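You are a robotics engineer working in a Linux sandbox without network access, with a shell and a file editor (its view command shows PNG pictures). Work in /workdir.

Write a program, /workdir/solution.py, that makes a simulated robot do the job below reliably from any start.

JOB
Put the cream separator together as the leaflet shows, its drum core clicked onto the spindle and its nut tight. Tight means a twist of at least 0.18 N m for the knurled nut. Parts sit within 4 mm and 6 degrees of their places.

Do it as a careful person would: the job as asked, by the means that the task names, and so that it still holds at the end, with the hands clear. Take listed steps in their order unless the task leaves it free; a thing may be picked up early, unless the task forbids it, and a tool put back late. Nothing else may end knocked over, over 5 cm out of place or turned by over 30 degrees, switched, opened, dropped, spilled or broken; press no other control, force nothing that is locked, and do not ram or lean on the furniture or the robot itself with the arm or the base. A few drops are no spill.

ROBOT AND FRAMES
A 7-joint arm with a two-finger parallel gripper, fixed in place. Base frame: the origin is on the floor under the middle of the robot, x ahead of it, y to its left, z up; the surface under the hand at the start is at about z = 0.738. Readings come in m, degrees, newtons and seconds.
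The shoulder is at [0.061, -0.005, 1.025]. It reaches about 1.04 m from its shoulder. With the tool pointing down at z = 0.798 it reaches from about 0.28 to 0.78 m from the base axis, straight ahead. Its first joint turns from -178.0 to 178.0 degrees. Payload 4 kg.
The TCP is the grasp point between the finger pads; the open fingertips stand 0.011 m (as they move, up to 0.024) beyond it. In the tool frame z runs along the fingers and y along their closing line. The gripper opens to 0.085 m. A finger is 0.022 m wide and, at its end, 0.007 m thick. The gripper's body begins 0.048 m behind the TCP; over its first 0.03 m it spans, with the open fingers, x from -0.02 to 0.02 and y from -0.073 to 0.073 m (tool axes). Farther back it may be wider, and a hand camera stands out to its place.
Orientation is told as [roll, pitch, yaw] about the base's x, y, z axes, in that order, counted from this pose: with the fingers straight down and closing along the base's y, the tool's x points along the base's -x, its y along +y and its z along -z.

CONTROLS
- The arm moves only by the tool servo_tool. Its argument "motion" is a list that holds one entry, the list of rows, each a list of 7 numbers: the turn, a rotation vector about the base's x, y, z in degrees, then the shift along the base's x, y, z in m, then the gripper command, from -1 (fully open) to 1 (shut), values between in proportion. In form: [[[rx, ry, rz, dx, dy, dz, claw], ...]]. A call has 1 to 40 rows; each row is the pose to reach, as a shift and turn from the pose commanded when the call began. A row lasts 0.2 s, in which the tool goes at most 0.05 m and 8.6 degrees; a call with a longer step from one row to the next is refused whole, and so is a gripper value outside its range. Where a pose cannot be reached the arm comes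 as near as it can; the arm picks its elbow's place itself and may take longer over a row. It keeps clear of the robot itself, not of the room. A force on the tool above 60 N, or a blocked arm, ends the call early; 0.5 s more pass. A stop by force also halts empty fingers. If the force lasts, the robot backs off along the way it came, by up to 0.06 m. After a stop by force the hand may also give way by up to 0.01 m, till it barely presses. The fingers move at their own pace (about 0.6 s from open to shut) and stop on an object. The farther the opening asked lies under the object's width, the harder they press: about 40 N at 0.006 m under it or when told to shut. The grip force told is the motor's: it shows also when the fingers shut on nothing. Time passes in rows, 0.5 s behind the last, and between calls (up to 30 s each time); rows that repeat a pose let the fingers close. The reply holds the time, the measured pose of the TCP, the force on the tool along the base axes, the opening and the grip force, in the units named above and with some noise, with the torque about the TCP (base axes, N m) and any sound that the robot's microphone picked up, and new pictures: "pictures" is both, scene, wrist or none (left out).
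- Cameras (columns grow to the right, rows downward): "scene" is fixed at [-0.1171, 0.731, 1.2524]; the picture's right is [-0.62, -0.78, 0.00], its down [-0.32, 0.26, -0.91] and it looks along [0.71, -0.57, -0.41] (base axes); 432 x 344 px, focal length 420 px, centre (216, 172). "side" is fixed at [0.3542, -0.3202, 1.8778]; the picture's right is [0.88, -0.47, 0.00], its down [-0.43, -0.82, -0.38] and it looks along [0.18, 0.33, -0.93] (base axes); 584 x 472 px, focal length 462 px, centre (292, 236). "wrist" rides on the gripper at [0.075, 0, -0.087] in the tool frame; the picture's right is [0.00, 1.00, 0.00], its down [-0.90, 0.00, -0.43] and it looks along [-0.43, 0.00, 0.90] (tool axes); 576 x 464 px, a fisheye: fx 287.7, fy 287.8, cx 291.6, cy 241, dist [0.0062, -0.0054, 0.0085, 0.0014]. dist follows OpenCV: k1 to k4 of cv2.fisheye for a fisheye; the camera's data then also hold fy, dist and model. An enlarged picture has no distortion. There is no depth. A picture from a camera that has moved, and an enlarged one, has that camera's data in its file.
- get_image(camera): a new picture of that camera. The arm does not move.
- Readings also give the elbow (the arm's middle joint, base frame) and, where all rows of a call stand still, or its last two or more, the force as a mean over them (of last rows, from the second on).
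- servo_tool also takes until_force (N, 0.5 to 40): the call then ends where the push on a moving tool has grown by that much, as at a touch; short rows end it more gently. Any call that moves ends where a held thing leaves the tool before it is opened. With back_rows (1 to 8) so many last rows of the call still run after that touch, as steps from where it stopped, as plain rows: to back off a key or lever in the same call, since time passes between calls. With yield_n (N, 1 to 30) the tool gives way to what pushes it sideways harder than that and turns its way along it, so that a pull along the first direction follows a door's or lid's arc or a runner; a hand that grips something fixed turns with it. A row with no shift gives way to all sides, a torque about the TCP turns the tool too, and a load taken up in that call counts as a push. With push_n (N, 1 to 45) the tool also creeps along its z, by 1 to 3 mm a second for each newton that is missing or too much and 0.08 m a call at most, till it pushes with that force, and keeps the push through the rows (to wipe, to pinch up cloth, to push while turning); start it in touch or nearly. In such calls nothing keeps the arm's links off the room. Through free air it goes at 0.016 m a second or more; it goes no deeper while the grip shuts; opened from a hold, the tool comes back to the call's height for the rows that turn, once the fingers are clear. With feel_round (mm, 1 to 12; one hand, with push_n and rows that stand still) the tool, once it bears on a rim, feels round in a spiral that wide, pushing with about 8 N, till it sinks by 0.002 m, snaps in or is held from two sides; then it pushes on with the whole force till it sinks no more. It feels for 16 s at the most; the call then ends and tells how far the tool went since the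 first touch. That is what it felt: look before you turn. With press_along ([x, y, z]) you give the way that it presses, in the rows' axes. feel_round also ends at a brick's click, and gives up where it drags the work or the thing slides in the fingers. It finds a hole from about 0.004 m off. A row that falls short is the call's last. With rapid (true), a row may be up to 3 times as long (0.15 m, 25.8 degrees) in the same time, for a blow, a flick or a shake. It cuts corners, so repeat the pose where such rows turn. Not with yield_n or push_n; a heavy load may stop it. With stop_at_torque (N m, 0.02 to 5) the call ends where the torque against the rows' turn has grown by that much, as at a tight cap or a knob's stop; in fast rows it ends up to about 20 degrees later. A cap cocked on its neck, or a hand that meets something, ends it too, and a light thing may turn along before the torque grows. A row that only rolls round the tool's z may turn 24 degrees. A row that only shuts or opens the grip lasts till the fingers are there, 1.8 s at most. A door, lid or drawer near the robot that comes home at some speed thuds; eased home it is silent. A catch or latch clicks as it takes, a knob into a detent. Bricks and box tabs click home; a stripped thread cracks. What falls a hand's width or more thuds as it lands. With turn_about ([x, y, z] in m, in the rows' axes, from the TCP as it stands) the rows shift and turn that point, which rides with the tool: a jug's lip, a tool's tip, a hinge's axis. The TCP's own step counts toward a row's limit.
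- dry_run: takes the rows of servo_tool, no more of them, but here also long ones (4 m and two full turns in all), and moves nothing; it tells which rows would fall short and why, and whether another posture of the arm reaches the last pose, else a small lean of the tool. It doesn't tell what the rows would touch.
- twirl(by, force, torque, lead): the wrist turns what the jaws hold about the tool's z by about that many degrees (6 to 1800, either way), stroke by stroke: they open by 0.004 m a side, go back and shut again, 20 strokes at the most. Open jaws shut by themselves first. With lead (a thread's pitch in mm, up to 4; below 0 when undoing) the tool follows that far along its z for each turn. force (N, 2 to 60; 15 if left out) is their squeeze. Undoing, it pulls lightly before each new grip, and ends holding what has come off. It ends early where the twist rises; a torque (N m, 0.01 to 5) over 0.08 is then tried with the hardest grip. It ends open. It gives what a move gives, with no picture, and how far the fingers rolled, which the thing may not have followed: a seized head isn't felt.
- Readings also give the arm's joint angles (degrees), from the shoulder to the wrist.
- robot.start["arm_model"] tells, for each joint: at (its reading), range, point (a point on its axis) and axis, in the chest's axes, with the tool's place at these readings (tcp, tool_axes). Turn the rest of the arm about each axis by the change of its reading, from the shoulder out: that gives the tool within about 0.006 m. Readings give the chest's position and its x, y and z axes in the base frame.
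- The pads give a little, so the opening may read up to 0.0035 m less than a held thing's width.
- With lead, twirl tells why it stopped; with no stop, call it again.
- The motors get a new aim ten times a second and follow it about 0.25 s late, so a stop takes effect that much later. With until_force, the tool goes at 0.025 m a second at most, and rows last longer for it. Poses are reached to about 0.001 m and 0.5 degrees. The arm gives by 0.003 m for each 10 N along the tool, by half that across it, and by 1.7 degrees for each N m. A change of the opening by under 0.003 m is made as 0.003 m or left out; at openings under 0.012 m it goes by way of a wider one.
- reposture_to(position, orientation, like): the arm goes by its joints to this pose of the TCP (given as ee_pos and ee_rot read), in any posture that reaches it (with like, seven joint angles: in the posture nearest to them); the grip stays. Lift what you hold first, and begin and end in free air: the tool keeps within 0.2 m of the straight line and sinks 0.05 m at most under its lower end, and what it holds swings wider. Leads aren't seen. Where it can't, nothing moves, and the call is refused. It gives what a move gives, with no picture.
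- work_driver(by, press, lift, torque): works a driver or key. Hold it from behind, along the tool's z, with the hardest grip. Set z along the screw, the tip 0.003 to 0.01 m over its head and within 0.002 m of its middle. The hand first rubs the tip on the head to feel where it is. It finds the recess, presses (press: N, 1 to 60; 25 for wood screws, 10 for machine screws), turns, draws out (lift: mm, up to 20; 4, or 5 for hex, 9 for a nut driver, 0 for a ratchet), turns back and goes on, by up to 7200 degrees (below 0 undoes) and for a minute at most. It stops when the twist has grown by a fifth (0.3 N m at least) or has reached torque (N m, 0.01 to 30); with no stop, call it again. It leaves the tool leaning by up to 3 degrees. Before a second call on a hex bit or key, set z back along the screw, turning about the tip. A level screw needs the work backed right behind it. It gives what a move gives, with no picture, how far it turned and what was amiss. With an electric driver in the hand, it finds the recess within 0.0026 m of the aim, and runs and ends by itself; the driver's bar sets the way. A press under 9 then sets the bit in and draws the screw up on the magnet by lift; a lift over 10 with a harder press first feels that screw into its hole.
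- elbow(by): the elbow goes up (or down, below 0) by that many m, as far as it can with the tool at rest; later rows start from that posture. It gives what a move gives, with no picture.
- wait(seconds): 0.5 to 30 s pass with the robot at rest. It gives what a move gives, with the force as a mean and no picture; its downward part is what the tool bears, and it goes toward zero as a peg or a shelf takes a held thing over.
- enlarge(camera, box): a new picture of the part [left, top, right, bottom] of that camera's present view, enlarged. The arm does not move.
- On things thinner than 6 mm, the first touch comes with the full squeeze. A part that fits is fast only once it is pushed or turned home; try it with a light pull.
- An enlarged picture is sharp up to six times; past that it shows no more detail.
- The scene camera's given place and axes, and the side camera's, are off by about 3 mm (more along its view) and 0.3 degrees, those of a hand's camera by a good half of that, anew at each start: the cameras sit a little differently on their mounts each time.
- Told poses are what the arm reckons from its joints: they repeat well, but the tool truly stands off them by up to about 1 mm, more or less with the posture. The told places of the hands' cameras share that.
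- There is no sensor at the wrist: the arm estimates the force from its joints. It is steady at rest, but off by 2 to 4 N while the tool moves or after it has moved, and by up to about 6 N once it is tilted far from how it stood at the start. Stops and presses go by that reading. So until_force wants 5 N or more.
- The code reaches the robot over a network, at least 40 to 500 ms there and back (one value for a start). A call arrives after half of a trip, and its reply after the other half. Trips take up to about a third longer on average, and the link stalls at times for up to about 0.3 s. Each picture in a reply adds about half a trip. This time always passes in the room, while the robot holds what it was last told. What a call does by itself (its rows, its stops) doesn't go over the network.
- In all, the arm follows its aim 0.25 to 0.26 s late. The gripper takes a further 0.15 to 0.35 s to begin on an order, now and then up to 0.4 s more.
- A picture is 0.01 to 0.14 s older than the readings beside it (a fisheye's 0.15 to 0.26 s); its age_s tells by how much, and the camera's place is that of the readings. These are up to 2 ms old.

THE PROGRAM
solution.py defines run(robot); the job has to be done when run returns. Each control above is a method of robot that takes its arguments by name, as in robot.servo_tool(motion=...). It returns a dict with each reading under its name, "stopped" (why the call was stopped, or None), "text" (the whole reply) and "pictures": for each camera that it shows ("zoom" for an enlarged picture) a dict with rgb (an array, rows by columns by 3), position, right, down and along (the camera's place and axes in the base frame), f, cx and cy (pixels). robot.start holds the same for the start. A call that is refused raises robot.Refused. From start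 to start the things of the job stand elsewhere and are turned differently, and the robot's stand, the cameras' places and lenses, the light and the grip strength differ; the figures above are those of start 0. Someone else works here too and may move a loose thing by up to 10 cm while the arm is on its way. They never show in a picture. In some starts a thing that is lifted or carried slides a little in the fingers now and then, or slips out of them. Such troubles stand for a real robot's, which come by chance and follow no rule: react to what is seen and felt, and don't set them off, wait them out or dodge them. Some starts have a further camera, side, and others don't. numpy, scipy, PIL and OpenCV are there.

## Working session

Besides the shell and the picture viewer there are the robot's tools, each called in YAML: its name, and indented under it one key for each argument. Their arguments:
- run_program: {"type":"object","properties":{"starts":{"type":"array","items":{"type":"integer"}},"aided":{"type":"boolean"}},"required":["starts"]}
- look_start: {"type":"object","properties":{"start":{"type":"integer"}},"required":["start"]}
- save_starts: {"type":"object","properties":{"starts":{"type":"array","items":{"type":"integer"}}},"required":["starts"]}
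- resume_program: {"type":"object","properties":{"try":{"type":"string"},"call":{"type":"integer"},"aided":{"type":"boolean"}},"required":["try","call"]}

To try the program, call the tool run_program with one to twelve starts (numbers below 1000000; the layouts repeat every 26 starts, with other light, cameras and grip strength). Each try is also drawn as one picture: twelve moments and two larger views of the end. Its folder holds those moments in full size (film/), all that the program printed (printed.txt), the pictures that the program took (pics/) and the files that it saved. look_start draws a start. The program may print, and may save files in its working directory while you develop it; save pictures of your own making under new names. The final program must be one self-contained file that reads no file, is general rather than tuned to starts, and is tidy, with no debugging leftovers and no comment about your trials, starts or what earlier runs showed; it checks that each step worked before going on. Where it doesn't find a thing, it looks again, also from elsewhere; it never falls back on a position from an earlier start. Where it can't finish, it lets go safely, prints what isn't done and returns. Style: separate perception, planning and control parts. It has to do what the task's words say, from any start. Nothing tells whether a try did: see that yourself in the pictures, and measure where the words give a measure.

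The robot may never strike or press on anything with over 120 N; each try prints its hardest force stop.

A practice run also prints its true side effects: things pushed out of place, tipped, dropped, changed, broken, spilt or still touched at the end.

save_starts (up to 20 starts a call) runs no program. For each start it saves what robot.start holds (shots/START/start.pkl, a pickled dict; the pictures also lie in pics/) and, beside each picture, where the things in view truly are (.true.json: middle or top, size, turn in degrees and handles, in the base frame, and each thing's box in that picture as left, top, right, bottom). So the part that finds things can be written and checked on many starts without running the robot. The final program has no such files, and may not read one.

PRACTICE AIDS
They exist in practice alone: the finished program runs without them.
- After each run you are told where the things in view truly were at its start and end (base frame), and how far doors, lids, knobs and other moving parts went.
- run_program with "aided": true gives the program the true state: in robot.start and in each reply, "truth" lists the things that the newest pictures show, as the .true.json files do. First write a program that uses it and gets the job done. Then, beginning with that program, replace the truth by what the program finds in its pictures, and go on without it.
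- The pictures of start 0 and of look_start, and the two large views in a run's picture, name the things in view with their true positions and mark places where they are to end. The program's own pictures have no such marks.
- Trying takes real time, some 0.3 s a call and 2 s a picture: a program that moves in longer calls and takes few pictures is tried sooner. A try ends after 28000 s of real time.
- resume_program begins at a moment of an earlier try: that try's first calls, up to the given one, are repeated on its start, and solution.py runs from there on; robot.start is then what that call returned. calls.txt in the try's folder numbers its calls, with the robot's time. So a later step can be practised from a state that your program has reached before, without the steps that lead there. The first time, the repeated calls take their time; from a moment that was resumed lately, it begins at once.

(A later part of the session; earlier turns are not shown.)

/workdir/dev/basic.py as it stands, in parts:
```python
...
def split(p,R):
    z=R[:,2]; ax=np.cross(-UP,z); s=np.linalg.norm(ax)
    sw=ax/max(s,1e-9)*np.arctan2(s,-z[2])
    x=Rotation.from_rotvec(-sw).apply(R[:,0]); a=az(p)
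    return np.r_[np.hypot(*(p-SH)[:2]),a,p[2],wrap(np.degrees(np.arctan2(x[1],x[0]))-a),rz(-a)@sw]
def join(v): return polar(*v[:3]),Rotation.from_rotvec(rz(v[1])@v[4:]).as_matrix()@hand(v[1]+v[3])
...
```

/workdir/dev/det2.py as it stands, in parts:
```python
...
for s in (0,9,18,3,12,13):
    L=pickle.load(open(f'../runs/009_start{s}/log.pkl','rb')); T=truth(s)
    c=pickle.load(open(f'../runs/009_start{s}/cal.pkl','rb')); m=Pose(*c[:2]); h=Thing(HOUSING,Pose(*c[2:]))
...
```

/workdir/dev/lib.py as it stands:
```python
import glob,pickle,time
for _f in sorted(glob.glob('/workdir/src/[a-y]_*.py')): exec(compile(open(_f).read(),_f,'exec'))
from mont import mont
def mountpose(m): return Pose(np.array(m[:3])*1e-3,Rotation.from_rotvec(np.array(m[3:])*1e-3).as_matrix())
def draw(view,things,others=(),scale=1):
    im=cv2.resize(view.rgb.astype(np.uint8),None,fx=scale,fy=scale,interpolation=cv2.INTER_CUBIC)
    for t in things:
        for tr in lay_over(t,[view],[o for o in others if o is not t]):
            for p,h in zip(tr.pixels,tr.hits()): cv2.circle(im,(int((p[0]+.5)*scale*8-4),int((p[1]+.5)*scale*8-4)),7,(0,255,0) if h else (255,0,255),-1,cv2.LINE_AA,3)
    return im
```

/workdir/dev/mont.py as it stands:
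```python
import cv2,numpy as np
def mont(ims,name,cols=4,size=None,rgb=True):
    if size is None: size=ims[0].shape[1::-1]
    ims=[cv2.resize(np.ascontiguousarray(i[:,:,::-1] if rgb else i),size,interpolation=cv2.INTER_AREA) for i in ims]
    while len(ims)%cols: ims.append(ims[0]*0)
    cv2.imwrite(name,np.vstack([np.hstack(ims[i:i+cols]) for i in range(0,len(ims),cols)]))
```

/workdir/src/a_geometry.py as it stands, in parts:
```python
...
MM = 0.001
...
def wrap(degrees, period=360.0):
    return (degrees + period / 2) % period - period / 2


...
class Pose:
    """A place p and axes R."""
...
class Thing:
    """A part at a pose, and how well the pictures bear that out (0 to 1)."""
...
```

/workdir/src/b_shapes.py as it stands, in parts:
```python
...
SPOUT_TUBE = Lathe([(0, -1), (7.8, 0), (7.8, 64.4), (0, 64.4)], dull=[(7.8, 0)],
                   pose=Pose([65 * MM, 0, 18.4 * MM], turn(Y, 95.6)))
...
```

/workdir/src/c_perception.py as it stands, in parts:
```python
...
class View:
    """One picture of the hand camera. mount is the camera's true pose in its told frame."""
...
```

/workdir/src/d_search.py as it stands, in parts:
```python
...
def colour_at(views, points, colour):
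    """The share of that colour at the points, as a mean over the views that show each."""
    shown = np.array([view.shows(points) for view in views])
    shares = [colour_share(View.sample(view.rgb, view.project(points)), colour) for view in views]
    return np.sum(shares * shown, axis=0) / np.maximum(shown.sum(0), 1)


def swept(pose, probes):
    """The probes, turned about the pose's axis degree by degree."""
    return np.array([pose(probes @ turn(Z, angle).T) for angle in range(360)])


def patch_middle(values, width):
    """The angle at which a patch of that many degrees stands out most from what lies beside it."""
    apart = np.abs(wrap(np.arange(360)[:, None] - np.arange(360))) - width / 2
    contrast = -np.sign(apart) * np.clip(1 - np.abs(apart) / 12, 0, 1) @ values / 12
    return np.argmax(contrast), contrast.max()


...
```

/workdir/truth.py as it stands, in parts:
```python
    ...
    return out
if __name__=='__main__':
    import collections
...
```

run_program:
  starts: [0]
  aided: true

```text
start 0: the program ran to its end; ended at 464 s after 211 calls; force stops 0; side effects: none; picture: runs/010_start0/film.png
truly, at the start (base frame, m): cone disc middle [0.608, -0.084, 0.753], turned -152.0 degrees; cone disc middle [0.514, -0.144, 0.753], turned -18.0 degrees; cone disc middle [0.519, -0.271, 0.753], turned 125.0 degrees; drum hood middle [0.485, 0.109, 0.773], turned 96.0 degrees; milk spout middle [0.436, 0.299, 0.754], turned 98.0 degrees; cream spout middle [0.715, -0.329, 0.754], turned 155.0 degrees; float chamber middle [0.639, 0.265, 0.774], turned -76.0 degrees; orange float middle [0.548, -0.001, 0.751], turned -80.0 degrees; milk hopper middle [0.593, 0.446, 0.777], turned -77.0 degrees; red stopper middle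 [0.703, 0.014, 0.787], turned -92.0 degrees; drum core middle [0.733, -0.078, 0.785], turned -93.0 degrees; knurled nut middle [0.557, -0.391, 0.744], turned 144.0 degrees
truly, at the end (base frame, m): cone disc middle [0.657, 0.09, 0.864], turned -125.0 degrees; cone disc middle [0.657, 0.09, 0.852], turned 12.0 degrees; cone disc middle [0.657, 0.09, 0.84], turned 167.0 degrees; drum hood middle [0.434, 0.144, 0.773], turned 95.0 degrees; milk spout middle [0.641, 0.116, 0.843], turned 119.0 degrees; cream spout middle [0.67, 0.06, 0.869], turned -65.0 degrees; float chamber middle [0.657, 0.09, 0.915], turned -138.0 degrees; orange float middle [0.657, 0.09, 0.929], turned -37.0 degrees; milk hopper middle [0.657, 0.089, 0.984], turned -80.0 degrees; red stopper middle [0.703, 0.014, 0.787], turned -92.0 degrees; drum core middle [0.657, 0.09, 0.863], turned -51.0 degrees; knurled nut middle [0.657, 0.09, 0.9], turned -157.0 degrees; wiring chart middle [0.927, -0.014, 0.86], turned 103.0 degrees
```

View /workdir/runs/010_start0/film.png

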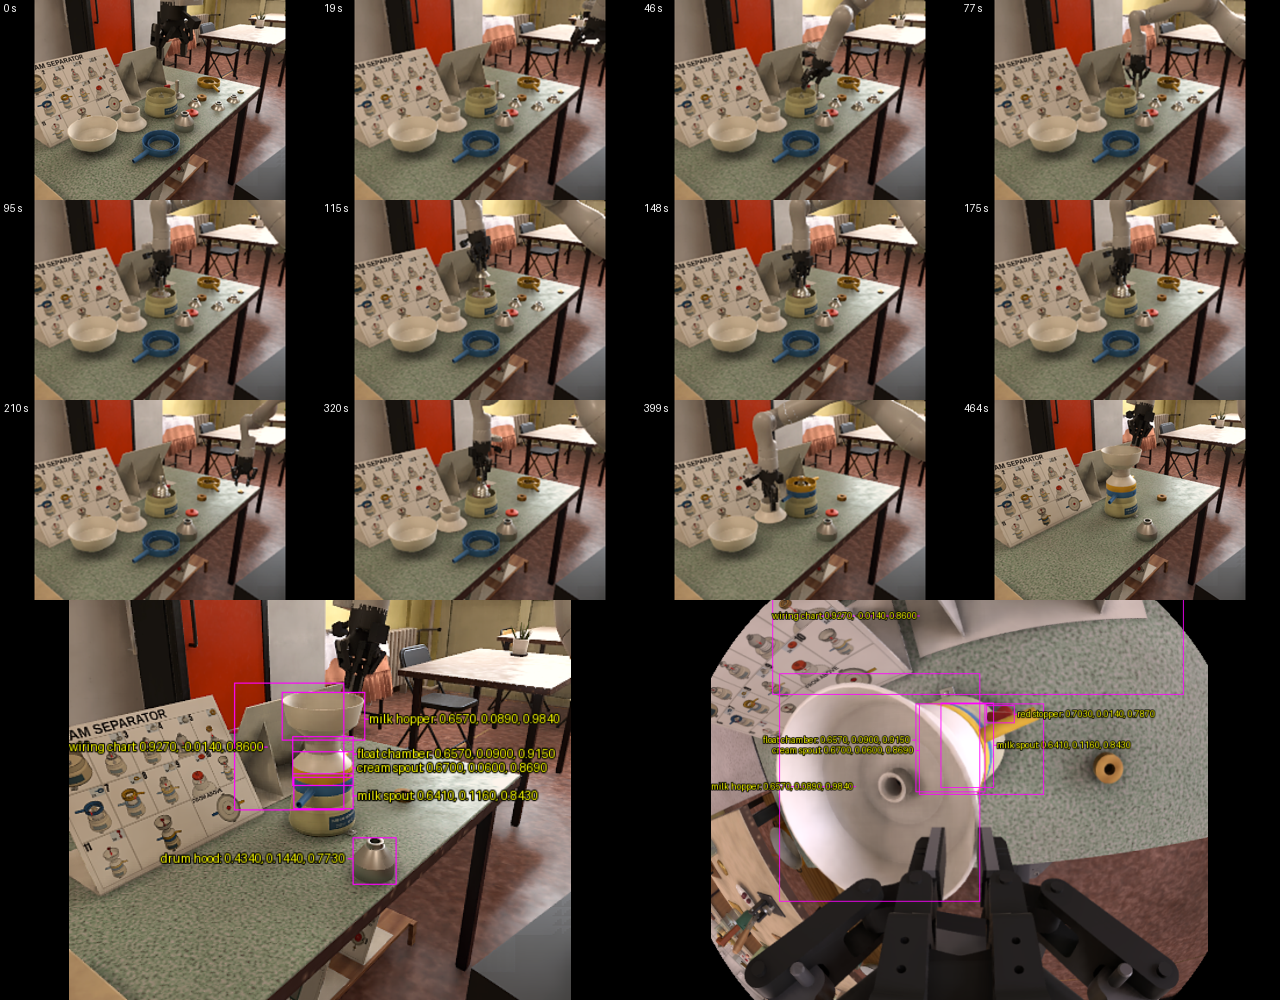

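```bash
cd /workdir; sed -n 15,200p runs/010_start0/notes.txt | grep -v -E '^(joint|elbow|chest|ee_|t:|gripper_w|finger_f)' | tr -s ' ' | cut -c1-330 | head -75
```

```text
housing [656.44 89.41 737.63] -167.00 1.06
drum core [ 0.68 -6.69 0.82 -23.31 0. 0. 0. ] [0.6 8.53 0.9 4.47 0. 0. 0. ] 0.15
 t 71.70 n 21 p [732.7 -79. 879.5] err [ 0.05 -0.06 -0.08] [ 0.22 -0.01 0.3 ] F [-0.5 0.6 0.4] w 33.50 0.00 
 seen 16 [-0.58 0.37 0. ] 0.00 0.94
 t 73.40 n 4 p [732.4 -78.5 859.4] err [ 0.33 0.08 -0.18] [0.14 0.04 0.3 ] F [ 0.3 0.6 -0.3] w 33.50 0.00 
 t 75.80 n 8 {'until_force': 8} p [731.7 -78.6 821.8] err [-0.37 -0.02 -0.18] [ 0.14 0.04 -0.2 ] F [-0.3 -0.4 -0.1] w 33.50 0.10 
 t 77.20 n 1 p [731.8 -78.3 822.2] err [-0.27 0.28 0.22] [ 0.14 0.04 -0.1 ] F [ 0.1 0.1 -0.4] w 18.90 39.80 
 t 79.20 n 7 p [732.4 -78.2 862. ] err [0.33 0.38 0.02] [ 0.14 0.04 -0.1 ] F [-0.2 0.3 -3.1] w 18.90 39.60 
 held 17 [-0.18 0.21 -1.01] [ 0. 0.03 -0. ] 0.97
 t 82.70 n 12 p [655.6 90.1 938.3] err [-0.57 0.43 0.11] [-0.11 0.05 -0.1 ] F [ 0.2 -0.5 -1.9] w 18.90 39.80 
 held 18 [ 0.36 0.11 -0.34] [0. 0.01 0. ] 0.93
 t 84.60 n 5 p [655.5 89. 920.6] err [-0.3 -0.7 -0.24] [-0.11 0.04 -0.2 ] F [ 1.2 -1.1 -0.9] w 18.90 39.40 
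 t 85.50 n 1 p [656. 90.4 921.2] err [0.2 0.7 0.36] [-0.11 0.04 0.4 ] F [ 0.9 -1.4 -2. ] w 18.90 39.60 
 t 86.30 n 1 p [655.9 89.8 920.5] err [ 0.1 0.1 -0.34] [ 0.35 -0.17 -0.2 ] F [ 1.2 -1.6 -2.1] w 18.90 39.90 
 t 89.00 n 10 {'until_force': 8} p [656.3 89.2 901.7] err [ 0.5 -0.5 9.36] [ 0.17 -0.31 -0.2 ] F [-0.4 -0.5 0.8] w 18.90 39.50 stopped in row 10: the force on the tool changed by as much as was asked; the commanded pose now lies on the row's line, as far along as the tool got 
 z [-0.86 0.46 80.86]
contact_force: [-0.4, -0.5, 0.8]
ft_torque: [-0.25, -0.14, 0.09]
stopped in row 10: the force on the tool changed by as much as was asked; the commanded pose now lies on the row's line, as far along as the tool got
 t 91.60 n 10 {'push_n': 40, 'press_along': [0, 0, -1]} p [659. 89.9 886.5] err [ 2.7 0.7 -15.2] [ 0.12 -1. -0. ] F [-3.5 -1. 27.6] w 18.90 39.80 
contact_force: [-3.5, -1.0, 27.6]
mean force: [-4.78, -2.14, 24.71]
ft_torque: [-0.17, -0.07, 0.16]
heard: snap
['stopped', 'text', 't', 'ee_pos', 'ee_rot', 'contact_force', 'mean force', 'ft_torque', 'gripper_width', 'finger_force', 'joint angles', 'elbow', "joints allow a turn about the tool's z of", 'chest position', 'chest axes', 'heard', 'truth', 'pictures']
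 z [-5.1 0.54 65.69]
 t 93.20 n 5 {'push_n': 2, 'press_along': [0, 0, -1]} p [659.2 90.3 884.3] err [ 2.9 1.1 -17.4] [-0.04 -0.73 -0. ] F [ 6.1 2.4 -0.8] w 18.90 40.00 
 t 94.90 n 1 p [659.3 90.4 884.5] err [0.1 0.1 0.2] [0. 0. 0.] F [-0.3 0.8 0.3] w 33.10 0.00 
 t 97.10 n 8 p [652.4 89. 945.6] err [-3.4 -0.7 -2.24] [-0.03 0.57 -0.2 ] F [ 0. 0.5 -1.1] w 33.10 0.00 
 placed 19 [ 0.02 0.11 79.26] 0.96
cone disc [ 0.53 -30.65 0.78 0.65 0. 0. 0. ] [0.6 8.53 0.87 4.47 0. 0. 0. ] 0.12
 t 101.40 n 16 p [ 515.5 -272.9 814.7] err [-3.77 -0.7 -1.63] [ 0.75 0.49 -0.1 ] F [ 0.5 1.1 -1.1] w 43.90 0.10 
 seen 20 [-0.97 1.53 0. ] 0.00 0.91
 t 103.10 n 4 p [ 514.4 -271.6 794.4] err [-3.9 -0.92 -1.93] [ 0.75 0.49 -0.1 ] F [1.3 0.7 0.5] w 43.90 0.10 
 t 104.40 n 3 {'until_force': 8} p [ 515.3 -271.5 780.7] err [-3. -0.82 -1.93] [ 0.75 0.49 -0. ] F [-0.1 -0.2 1.5] w 43.90 0.00 
 t 106.30 n 1 p [ 514.5 -271.6 781.9] err [-3.8 -0.92 -0.73] [ 0.7 0.41 -0. ] F [ 1. -0.3 3.1] w 30.40 40.00 
 t 108.30 n 7 p [ 515. -271.6 820.6] err [-3.3 -0.92 -2.03] [ 0.75 0.49 -0. ] F [-0.7 -0.7 -1. ] w 30.40 40.00 
 held 21 [-3.35 0.66 -0.01] [0. 8.14 0. ] 0.48
 t 112.70 n 17 p [656.1 87.5 970.3] err [-3.27 -0.5 -1.44] [-0.13 0.95 0.13] F [-0.1 0.2 -1.3] w 30.40 39.70 
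 held 22 [-0.11 0.45 0.66] [ 0. 1.4 -0. ] 0.53
 t 114.60 n 5 p [656.7 88.6 954. ] err [-3.12 0.04 -1.3 ] [-0.11 0.86 0.12] F [ 0.6 0.2 -0.6] w 30.40 39.60 
 t 115.40 n 1 p [660.1 87.5 954.9] err [ 0.28 -1.06 -0.4 ] [ 0.1 -0.02 -0.38] F [ 0.5 0. -0.5] w 30.40 40.10 
 t 116.30 n 1 p [659.7 89.5 954.8] err [-0.12 0.94 -0.5 ] [0.2 0. 0.2] F [ 0.9 -0.3 -0.2] w 30.40 39.80 
 t 119.70 n 32 {'until_force': 8} p [657.6 89.4 922.6] err [-2.22 0.84 61.9 ] [0.27 0.12 0.18] F [-1.3 1.5 2. ] w 30.40 40.00 stopped in row 14: the force on the tool changed by as much as was asked; the commanded pose now lies on the row's line, as far along as the tool got 
 z [ 2.02 -1.54 140.41]
contact_force: [-1.3, 1.5, 2.0]
ft_torque: [-0.13, -0.15, 0.14]
stopped in row 14: the force on the tool changed by as much as was asked; the commanded pose now lies on the row's line, as far along as the tool got
 t 120.90 n 1 p [659.1 88.9 922.6] err [ 1.5 -0.5 0. ] [0. 0. 0.] F [0.8 0.6 0.6] w 44.50 0.10 
 t 123.20 n 8 p [661.5 88. 982.1] err [ 1.68 -0.56 -0.2 ] [-0.38 -0.13 0.2 ] F [ 0.5 0.6 -0.9] w 44.50 0.10 
 placed 23 [ 0.16 -0.56 86.72] 0.90
cone disc [ 0.48 -17.6 0.78 2.6 0. 0. 0. ] [0.6 8.53 0.88 4.47 0. 0. 0. ] 0.11
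 t 127.00 n 14 p [ 515.6 -144.5 815.9] err [ 1.36 -0.4 -0.43] [-0.12 0.34 0.1 ] F [-0.2 1.2 1.3] w 44.50 0.00 
 seen 24 [-0.84 0.45 0. ] 0.00 0.92
 t 128.90 n 4 p [ 515.5 -144.1 796.6] err [ 2.1 -0.45 0.27] [-0.12 0.34 0.1 ] F [ 0.2 -0.2 -0.2] w 44.50 0.10 
 t 130.10 n 3 {'until_force': 8} p [ 514.8 -144.2 781.8] err [ 1.4 -0.55 -0.83] [-0.09 0.44 0.1 ] F [ 0.6 0.6 -0.5] w 44.50 0.10 
 t 131.90 n 1 p [ 515.3 -144.2 782.7] err [ 1.9 -0.55 0.07] [-0.32 -0.02 0.1 ] F [-0.1 0.7 -0.9] w 29.60 39.70 
 t 133.90 n 7 p [ 515.6 -144.1 822.4] err [ 2.2 -0.45 -0.23] [-0.32 -0.02 0.1 ] F [ 0.7 -0.4 -1.9] w 29.60 40.00 
 held 25 [-0.61 0.33 0.38] [ 0. -0.33 -0. ] 0.89
 t 137.90 n 15 p [660.6 90.1 972.9] err [ 1.79 -0.16 -0.29] [-0.01 0.03 -0.1 ] F [ 0.8 -0.1 -0.9] w 29.60 39.70 
 held 26 [-0.06 0.13 -0.23] [-0. 0.15 0. ] 0.81
 t 139.80 n 5 p [660.8 89.6 955.9] err [ 1.92 -0.81 -0.06] [ 0.05 -0.21 -0.1 ] F [0.5 1.1 0.7] w 29.60 39.40 
 t 140.60 n 1 p [658.4 90.6 956. ] err [-0.48 0.19 0.04] [-0.33 0.11 -0.1 ] F [2.3 1. 0.3] w 29.60 39.60 
 t 141.60 n 1 p [658.7 90.4 956.4] err [-0.18 -0.01 0.44] [ 0.05 -0.21 0.4 ] F [2.3 0.3 0.2] w 29.60 39.60 
 t 147.80 n 29 {'until_force': 8} p [658.7 90.2 881.8] err [-0.18 -0.21 10.44] [ 0.05 -0.21 0.4 ] F [-1. 0.3 0.6] w 29.30 39.90 stopped in row 28: the force on the tool changed by as much as was asked; the commanded pose now lies on the row's line, as far along as the tool got 
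 z [ 0.05 0.18 98.93]
contact_force: [-1.0, 0.3, 0.6]
ft_torque: [-0.22, -0.18, 0.15]
stopped in row 28: the force on the tool changed by as much as was asked; the commanded pose now lies on the row's line, as far along as the tool got
 t 149.10 n 1 p [659.1 90.9 881.7] err [ 0.4 0.7 -0.1] [-0.02 0.1 -0. ] F [-0.9 0.4 0. ] w 44.50 0.00 
 t 152.00 n 11 p [659. 90.4 983.1] err [ 0.12 -0.01 0.14] [ 0.01 0.39 -0.1 ] F [-0.4 1.3 -1.5] w 44.50 0.00 
 placed 27 [ 0.06 0.17 96.93] 0.92
cone disc [ 0.56 -8.81 0.78 -6.19 0. 0. 0. ] [0.6 8.53 0.89 4.47 0. 0. 0. ] 0.11
 t 155.40 n 12 p [609.5 -84.9 815.5] err [-0.02 0.27 -0.83] [ 0.2 0.36 -0.4 ] F [0.5 0.5 0.4] w 44.50 0.10 
 seen 28 [-1.31 0.81 0. ] 0.00 0.93
```

```bash
cd /workdir && sed -n '/^drum hood/,$p' runs/010_start0/notes.txt | grep -v -E '^(joint|elbow|chest|ee_rot|t:|gripper_w|finger_f|contact_f|stopped in row)' | grep -v -E '^   t [0-9.]+ n [0-9]+  p' | tr -s ' ' | sed 's/the force on the tool changed.*//' | cut -c1-300; cat > dev/show.py <<'E'
from lib import *
import sys
def load(run):
    d=glob.glob(f'/workdir/runs/{run}')[0]; return pickle.load(open(d+'/log.pkl','rb'))
SH={s.name:s for s in list(globals().values()) if isinstance(s,Shape)}
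def vw(p): return View(p,p['w'],Pose(*p['mount']))
if __name__=='__main__':
    L=load(sys.argv[1]); ims=[]; sel=sys.argv[2].split(','); size=int(sys.argv[3]) if len(sys.argv)>3 else 320
    for i,p in enumerate(L):
        if str(i) in sel or any(f[0] in sel for f in p['fits']):
            im=draw(vw(p),[Thing(SH[f[1]],Pose(f[2],f[3])) for f in p['fits'][-1:] if len(sys.argv)<5])
            im=cv2.copyMakeBorder(im,0,576-im.shape[0],0,576-im.shape[1],0)
            cv2.putText(im,f"{i} "+' '.join('%s %.2f'%(f[0],f[4]) for f in p['fits'][-1:]),(5,28),0,1,(255,255,0),2); ims.append(im)
    mont(ims,'/workdir/my/t.jpg',min(len(ims),1800//size),(size,size))
E
cd dev; python3 show.py 010_start0 held 300
```

```text
drum hood [ 0.44 14.44 0.82 0.56 0. 0. 0. ] [0.6 8.53 0.91 4.47 0. 0. 0. ] 0.13
 seen 32 [3.53 3.14 0. ] 0.00 0.13
 t 185.00 n 3 {'until_force': 8} p [488.1 112.2 821.4] err [-0.03 -0.25 -0.06] [ 0.03 -0.1 0.2 ] F [0.6 1. 0.7] w 46.80 0.00 
 held 33 [ 1.04 -0.14 2.97] [-0. -3.98 0. ] 0.22
 held 34 [ 2.14 -0.06 -2.86] [-0. 2.8 -0. ] 0.21
 t 201.10 n 32 {'until_force': 8} p [653.8 87.5 933.2] err [ 0.75 -0.66 33.07] [0.18 0.13 0. ] F [0.3 0.2 0.2] w 0.00 30.30 stopped in row 24: 
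 z [ -0.46 0.52 111.57]
ee_pos: [0.6538, 0.0875, 0.9332]
ft_torque: [-0.31, -0.07, 0.18]
 placed 35 [-1.39 0.29 83.03] 0.51
knurled nut [ 0.63 -38.27 0.76 -6.73 0. 0. 0. ] [0.6 8.53 0.92 4.47 0. 0. 0. ] 0.15
 seen 36 [-0.72 1.24 0. ] 0.00 0.93
 t 213.20 n 4 {'until_force': 8} p [ 556. -390.3 762.5] err [-0.71 0.82 -0.26] [-0.42 0.14 0.1 ] F [-0.4 0.1 0.4] w 49.10 0.00 
 held 37 [-0.24 0.1 0.06] [-0. -0.78 0. ] 0.96
 held 38 [-0.14 0.21 -0.21] [ 0. -0.29 -0. ] 0.97
 t 227.90 n 9 {'until_force': 8} p [655.1 89.3 922.6] err [-0.42 -0.21 11.76] [ 0.08 0.08 -0.11] F [2.6 0.6 0.2] w 34.10 40.20 stopped in row 8: 
 z [ 0.48 0.07 159.76]
ee_pos: [0.6551, 0.0893, 0.9226]
ft_torque: [-0.12, 0.37, 0.21]
ee_pos: [0.6556, 0.0896, 0.9189]
mean force: [1.17, 0.66, -0.35]
ft_torque: [-0.26, 0.2, 0.01]
fingers rolled: 900.0
strokes: 6
ee_pos: [0.656, 0.0901, 0.9186]
mean force: [1.68, 0.2, -0.63]
ft_torque: [-0.25, 0.18, 0.1]
fingers rolled: 143.0
strokes: 3
stopped: the twist at the wrist rose to the torque asked for
 placed 39 [ 0.1 -0.21 155.28] 0.96
milk spout [ 0.5 41.26 0.78 -48.23 -0.49 -0.44 0. ] [ 0.61 14.63 0.87 -16.63 -0.19 -0.64 0. ] 1.82
 seen 40 [ 0.57 -0.89 0. ] -2.31 0.75
 t 335.40 n 6 {'until_force': 8} p [442.4 331.6 776.9] err [0.2 0.03 1.31] [-0.08 0.01 0.43] F [1.6 1.7 3.2] w 13.70 0.00 
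 held 41 [-0.26 0.57 -0.91] [-0. 0.46 0. ] 0.82
 held 42 [-0.19 -0.27 -0.03] [-0. 0.21 0. ] 0.73
 t 353.20 n 30 {'until_force': 8} p [651.5 154.2 864.8] err [0.6 0.33 5.77] [-0.1 -0.57 -0.05] F [0.6 0.3 0.6] w 5.60 38.40 stopped in row 30: 
 z [-0.95 -0.04 89.44]
ee_pos: [0.6515, 0.1542, 0.8648]
ft_torque: [-0.08, 0.04, 0.17]
 placed 43 [-0.99 1.33 89.84] 0.85
cream spout [ 0.72 -30.17 0.78 -39.4 -0.11 -0.13 0. ] [ 0.65 4.68 0.89 53.32 0.14 -0.1 0. ] 0.18
 seen 44 [ 0.08 -0.07 0. ] -0.51 0.60
 t 366.00 n 6 {'until_force': 8} p [ 683.1 -362.1 775.3] err [-0.01 -0.27 -0.23] [ 0.44 0.26 -0.13] F [-1.2 1.5 0.8] w 14.00 0.10 
 held 45 [ 0.2 -0.01 3.6 ] [ 0. 0.25 -0. ] 0.59
 held 46 [-0.42 0.3 0.39] [0. 0.63 0. ] 0.61
 t 383.60 n 22 {'until_force': 8} p [709.6 53.6 890.7] err [0.14 0.31 1.69] [ 0.58 -0.37 -0.29] F [ 0.4 -1. 2.8] w 5.20 37.80 
 z [ -0.8 -0.84 111.22]
ee_pos: [0.7096, 0.0536, 0.8907]
ft_torque: [0.18, -0.18, -0.11]
 placed 47 [ -0.83 0.67 115.68] 0.66
float chamber [ 0.64 24.53 0.8 50.47 0. 0. 0. ] [0.6 8.53 0.94 4.47 0. 0. 0. ] 0.16
 seen 48 [-0.85 -0.28 0. ] 0.00 0.95
 t 394.80 n 7 {'until_force': 8} p [638.9 264.3 797.5] err [0.14 0.07 0.44] [ 0.29 -0.08 -0.4 ] F [ 0.2 -0.1 1.1] w 85.20 0.00 
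 held 49 [ 0.15 -0.22 -0.92] [ 0. -0.22 -0. ] 0.87
 held 50 [ 0.26 0.24 -0.22] [-0. -0.02 0. ] 0.93
 t 409.80 n 13 {'until_force': 8} p [656.8 90. 938.3] err [0.58 0.52 6.45] [ 0.06 -0.25 0.1 ] F [ 0. -1. 0.9] w 76.00 39.60 stopped in row 13: 
 z [ -0.95 -0.38 141.95]
ee_pos: [0.6568, 0.09, 0.9383]
ft_torque: [0.02, -0.1, 0.1]
 placed 51 [ -0.38 -0.36 141.49] 0.83
orange float [ 0.49 -0.15 0.78 -29.85 0. 0. 0. ] [0.6 8.53 0.96 4.47 0. 0. 0. ] 0.17
 seen 52 [-0.97 0.52 0. ] 0.00 0.97
 t 420.60 n 4 {'until_force': 8} p [546.6 -0.9 776.5] err [-0.54 -0.17 0.39] [ 0.24 0.21 -0.1 ] F [1. 0.1 0.8] w 24.40 0.10 
 held 53 [ 0.63 1.35 -0.28] [0. 0.16 0. ] 0.86
 held 54 [-0.27 -0.06 0.14] [ 0. -0.68 0. ] 0.88
 t 434.80 n 14 {'until_force': 8} p [655.1 90.1 954.4] err [-0.37 0.53 2.65] [ 0.12 -0.06 -0. ] F [1.3 0.3 3.5] w 14.00 39.80 
 z [ 0.18 -0.67 178.15]
ee_pos: [0.6551, 0.0901, 0.9544]
ft_torque: [-0.27, 0.21, 0.09]
 placed 55 [ -0.67 -0.85 178.06] 0.99
milk hopper [ 0.65 34.34 0.81 -34.34 0.2 -0.14 0. ] [ 0.59 0.74 1.02 -2.74 0.24 -0.01 0. ] 0.17
 seen 56 [-0.83 0.45 0. ] 0.00 0.74
 t 446.40 n 8 {'until_force': 8} p [591.7 365.3 810.4] err [-0.87 0.43 0.69] [-0.2 -0.3 0.2] F [ 0.8 -0.8 0.2] w 16.80 0.00 
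 held 57 [ 1.09 -0.32 -0.6 ] [-0. -0.22 0. ] 0.78
 held 58 [-0.03 0.07 0.41] [ 0. 0.05 -0. ] 0.69
 t 460.00 n 6 {'until_force': 8} p [ 651.6 6.7 1016.5] err [-0.02 -1.29 4.77] [ 0.59 -0.25 0.15] F [ 0.8 -0.8 5.8] w 2.90 34.90 
 z [ 0.04 0.54 207.13]
ee_pos: [0.6516, 0.0067, 1.0165]
ft_torque: [-0.01, 0.11, 0.31]
 placed 59 [ 0.12 0.43 207.45] 0.73
no plan red stopper
```

View /workdir/my/t.jpg

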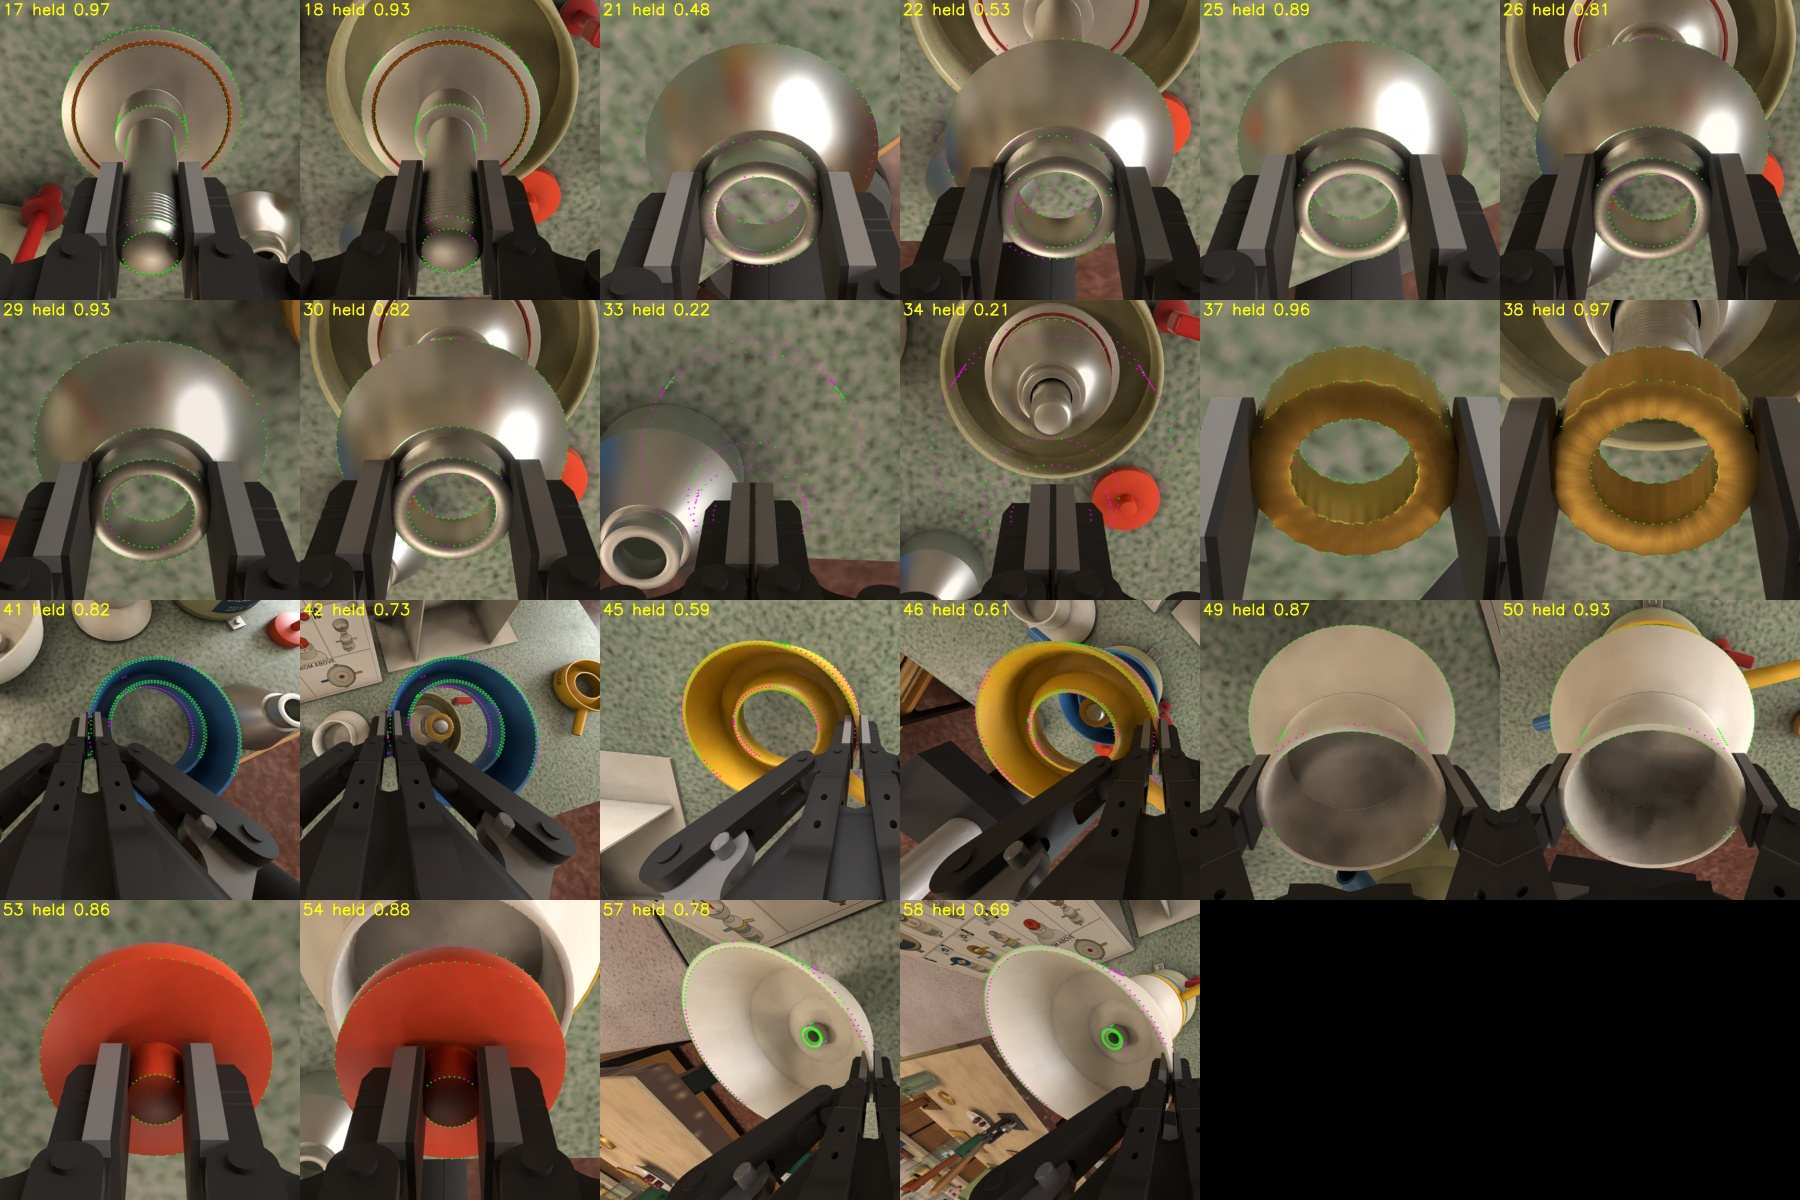

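```bash
cd /workdir/dev; python3 show.py 010_start0 40,43,44,47,51,55,59,39 440; sed -n '/^milk spout/,/^float/p' ../runs/010_start0/notes.txt | grep -E '^   t' | tr -s ' ' | cut -c1-150
```

```text
 t 331.70 n 15 p [438.6 332.3 820.6] err [-0.41 -0.18 0.01] [-0.16 0.02 0.25] F [0.8 1.2 0.2] w 13.70 0.10 
 t 333.60 n 4 p [442.3 331.7 800.7] err [0.1 0.13 0.11] [-0.06 0.11 0.43] F [0.8 1.7 0.6] w 13.70 0.10 
 t 335.40 n 6 {'until_force': 8} p [442.4 331.6 776.9] err [0.2 0.03 1.31] [-0.08 0.01 0.43] F [1.6 1.7 3.2] w 13.70 0.00 
 t 336.60 n 1 p [442.2 331.2 775.9] err [ 0. -0.37 0.31] [-0.23 0.04 -0.1 ] F [0.8 0.7 1.7] w 5.60 38.00 
 t 338.70 n 7 p [442.4 331.8 815.5] err [ 0.2 0.23 -0.09] [ 0. 0. -0.01] F [ 0.8 0.7 -1. ] w 5.60 38.00 
 t 342.70 n 15 p [650.6 154. 965.3] err [-0.13 -0.14 -0.21] [-0.16 0.05 0.19] F [-1.7 1.9 -1.2] w 5.60 38.30 
 t 344.60 n 5 p [651.2 153.6 948.6] err [ 0.3 -0.27 -0.03] [-0.25 -0.16 0.13] F [-0.3 0.9 0.4] w 5.60 38.00 
 t 345.50 n 1 p [650.6 154.2 948.7] err [-0.3 0.33 0.07] [0.16 0.22 0.14] F [ 0.3 1.3 -0.6] w 5.60 37.70 
 t 346.30 n 1 p [650.6 154.1 948.7] err [-0.3 0.23 0.07] [0.16 0.22 0.14] F [ 0.3 1.4 -0.7] w 5.60 37.20 
 t 353.20 n 30 {'until_force': 8} p [651.5 154.2 864.8] err [0.6 0.33 5.77] [-0.1 -0.57 -0.05] F [0.6 0.3 0.6] w 5.60 38.40 stopped in row 30: the for
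 t 354.40 n 1 p [651.5 154. 864.6] err [ 0. -0.2 -0.2] [-0.14 0.7 -0.02] F [ 0.3 0.4 -0.5] w 14.00 0.00 
 t 357.20 n 11 p [650.5 153.3 975.7] err [-0.4 -0.57 0.07] [ 0.09 0.43 -0.02] F [ 1.2 0.9 -1.1] w 14.00 0.30 
 t 362.40 n 20 p [ 682.4 -363. 820.1] err [-0.81 -0.69 -0.43] [ 0.47 0.17 -0.13] F [0.2 1.4 0.4] w 14.00 0.00 
 t 364.20 n 4 p [ 682.7 -361.6 800.1] err [-0.41 0.23 -0.43] [ 0.44 0.26 -0.03] F [-0.8 0.7 0.6] w 14.00 0.00 
 t 366.00 n 6 {'until_force': 8} p [ 683.1 -362.1 775.3] err [-0.01 -0.27 -0.23] [ 0.44 0.26 -0.13] F [-1.2 1.5 0.8] w 14.00 0.10 
 t 367.30 n 1 p [ 683.1 -362.1 775.5] err [-0.01 -0.27 -0.03] [ 0.5 0.08 -0.1 ] F [-1. 1.4 0.9] w 5.20 37.30 
 t 369.30 n 7 p [ 682.2 -362.1 815.4] err [-0.91 -0.27 -0.13] [ 0.4 0.36 -0.05] F [ 1. 0.9 -3.5] w 5.20 38.90 
 t 374.90 n 23 p [708.7 52.8 969.4] err [-0.77 0.07 0.27] [-0.3 0.19 -0.08] F [ 0.6 -1.5 -2.1] w 5.20 38.00 
 t 376.90 n 5 p [709.2 53.2 952.5] err [-0.26 -0.09 -0.11] [-0.66 0.3 -0.2 ] F [ 0.6 0.7 -0.8] w 5.20 37.60 
 t 377.70 n 1 p [709.2 52.8 952.2] err [-0.26 -0.49 -0.41] [0.06 0.31 0.36] F [ 0.1 1.3 -1. ] w 5.20 37.50 
 t 378.60 n 1 p [709.8 53.6 953.3] err [0.34 0.31 0.69] [ 0.43 -0.04 -0.16] F [ 0. 0.9 -1.3] w 5.20 38.10 
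 t 383.60 n 22 {'until_force': 8} p [709.6 53.6 890.7] err [0.14 0.31 1.69] [ 0.58 -0.37 -0.29] F [ 0.4 -1. 2.8] w 5.20 37.80 
 t 384.90 n 1 p [709. 53.6 889.6] err [-0.46 0.31 0.59] [ 0.05 -0.27 -0.22] F [ 0.7 -0.2 -0.8] w 14.00 0.00 
 t 387.50 n 10 p [709.5 54.1 979.8] err [0.04 0.81 0.19] [-0. -0.35 -0.23] F [ 1.1 0.5 -0.8] w 14.00 0.10 
```

View /workdir/my/t.jpg

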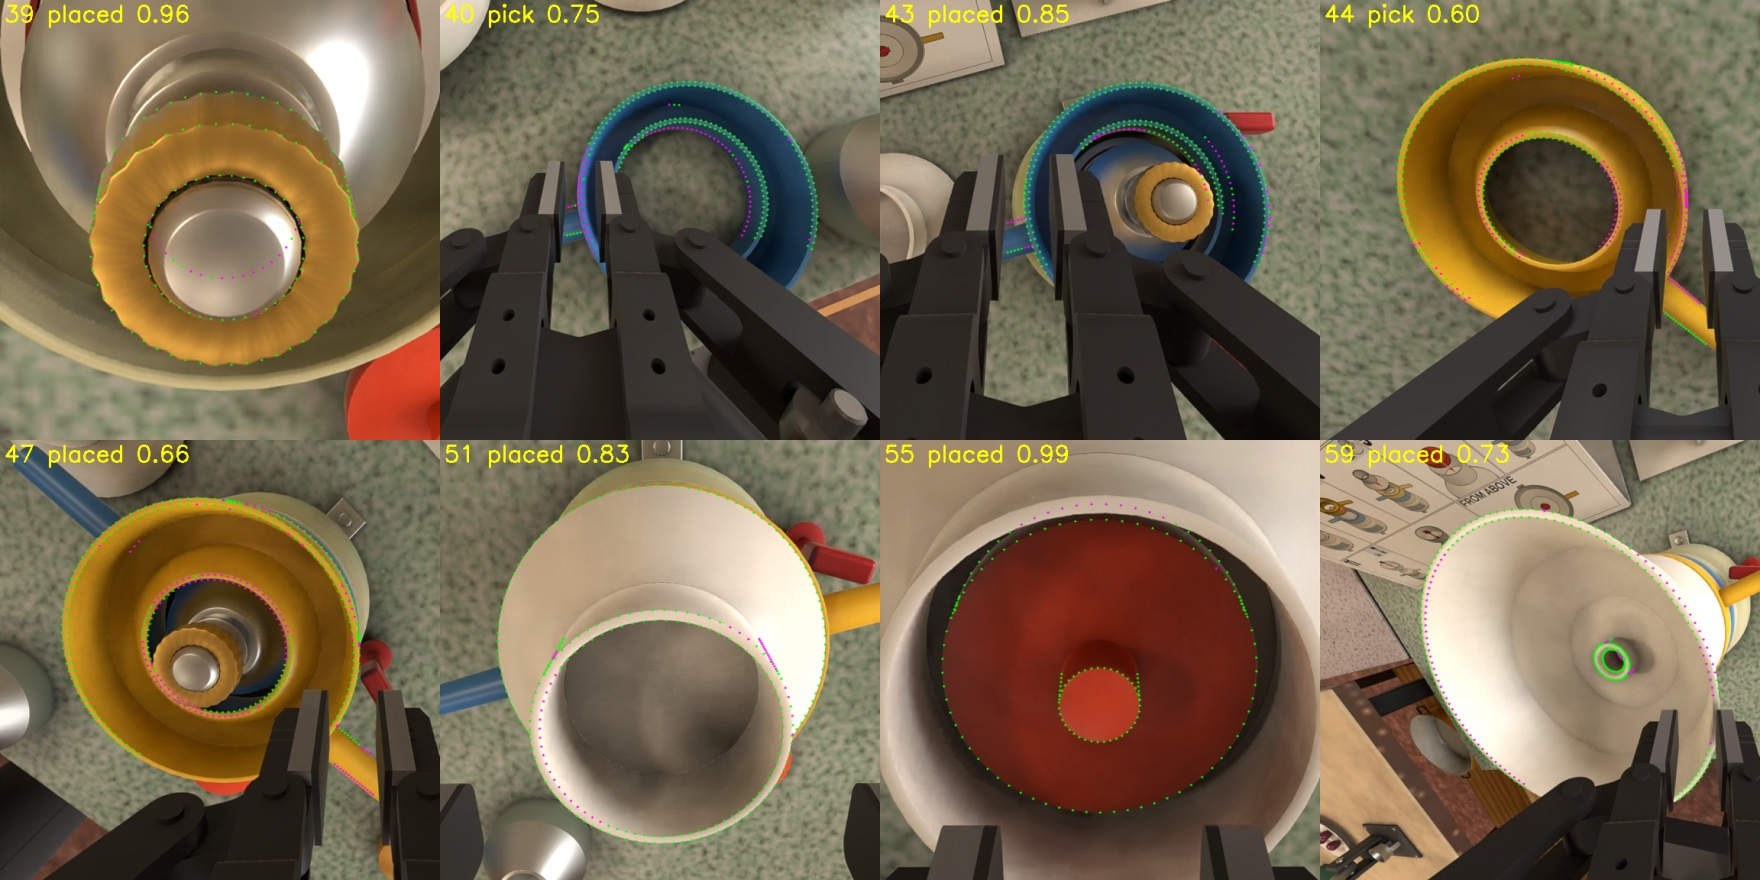

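```bash
cd /workdir/dev; cat > yaws.py <<'E'
from show import *
L=load('010_start0')
S={n:[Thing(SH[f[1]],Pose(f[2],f[3])) for f in L[i]['fits']][0] for n,i in (('milk',43),('cream',47))}
for i in range(43,60):
    v=vw(L[i]); o=[]
    for n,t in S.items():
        if n=='cream' and i<47: continue
        pts=swept(t.pose,SPOUT_TUBE.pose(np.arange(15,60,5)[:,None]*MM*Z))
        a,c=patch_middle(colour_at([v],pts,t.shape.colour).mean(1)*(abs(wrap(np.arange(360)))<35),10)
        o.append((n,wrap(a),round(c,2)))
    print(i,o)
E
python3 yaws.py; python3 show.py 010_start0 46,47,50,51,58 360 raw; ls ../runs/010_start0 ../runs/010_start0/film; tail -5 ../runs/010_start0/calls.txt | cut -c1-200
```

```text
43 [('milk', np.float64(7.0), np.float64(0.04))]
44 [('milk', np.float64(0.0), np.float64(0.0))]
45 [('milk', np.float64(0.0), np.float64(0.0))]
46 [('milk', np.float64(3.0), np.float64(0.08))]
47 [('milk', np.float64(3.0), np.float64(0.41)), ('cream', np.float64(-1.0), np.float64(0.32))]
48 [('milk', np.float64(0.0), np.float64(0.0)), ('cream', np.float64(0.0), np.float64(0.0))]
49 [('milk', np.float64(0.0), np.float64(0.0)), ('cream', np.float64(0.0), np.float64(0.0))]
50 [('milk', np.float64(18.0), np.float64(0.07)), ('cream', np.float64(12.0), np.float64(0.49))]
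51 [('milk', np.float64(17.0), np.float64(0.38)), ('cream', np.float64(11.0), np.float64(0.17))]
52 [('milk', np.float64(0.0), np.float64(0.0)), ('cream', np.float64(0.0), np.float64(0.0))]
53 [('milk', np.float64(0.0), np.float64(0.0)), ('cream', np.float64(0.0), np.float64(0.0))]
54 [('milk', np.float64(0.0), np.float64(0.0)), ('cream', np.float64(0.0), np.float64(0.0))]
55 [('milk', np.float64(0.0), np.float64(0.0)), ('cream', np.float64(0.0), np.float64(0.0))]
56 [('milk', np.float64(0.0), np.float64(0.0)), ('cream', np.float64(0.0), np.float64(0.0))]
57 [('milk', np.float64(0.0), np.float64(0.0)), ('cream', np.float64(0.0), np.float64(0.0))]
58 [('milk', np.float64(0.0), np.float64(0.0)), ('cream', np.float64(12.0), np.float64(0.27))]
59 [('milk', np.float64(0.0), np.float64(0.0)), ('cream', np.float64(11.0), np.float64(0.28))]
../runs/010_start0:
calls.txt
film
film.png
log.pkl
notes.txt
pics
printed.txt
solution.py

../runs/010_start0/film:
00_0s.png
01_19s.png
02_46s.png
03_77s.png
04_95s.png
05_115s.png
06_148s.png
07_175s.png
08_210s.png
09_320s.png
10_399s.png
11_464s.png
207 458.1 s servo_tool
208 460.0 s servo_tool
209 462.0 s servo_tool
210 464.1 s servo_tool
211 464.2 s enlarge
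```

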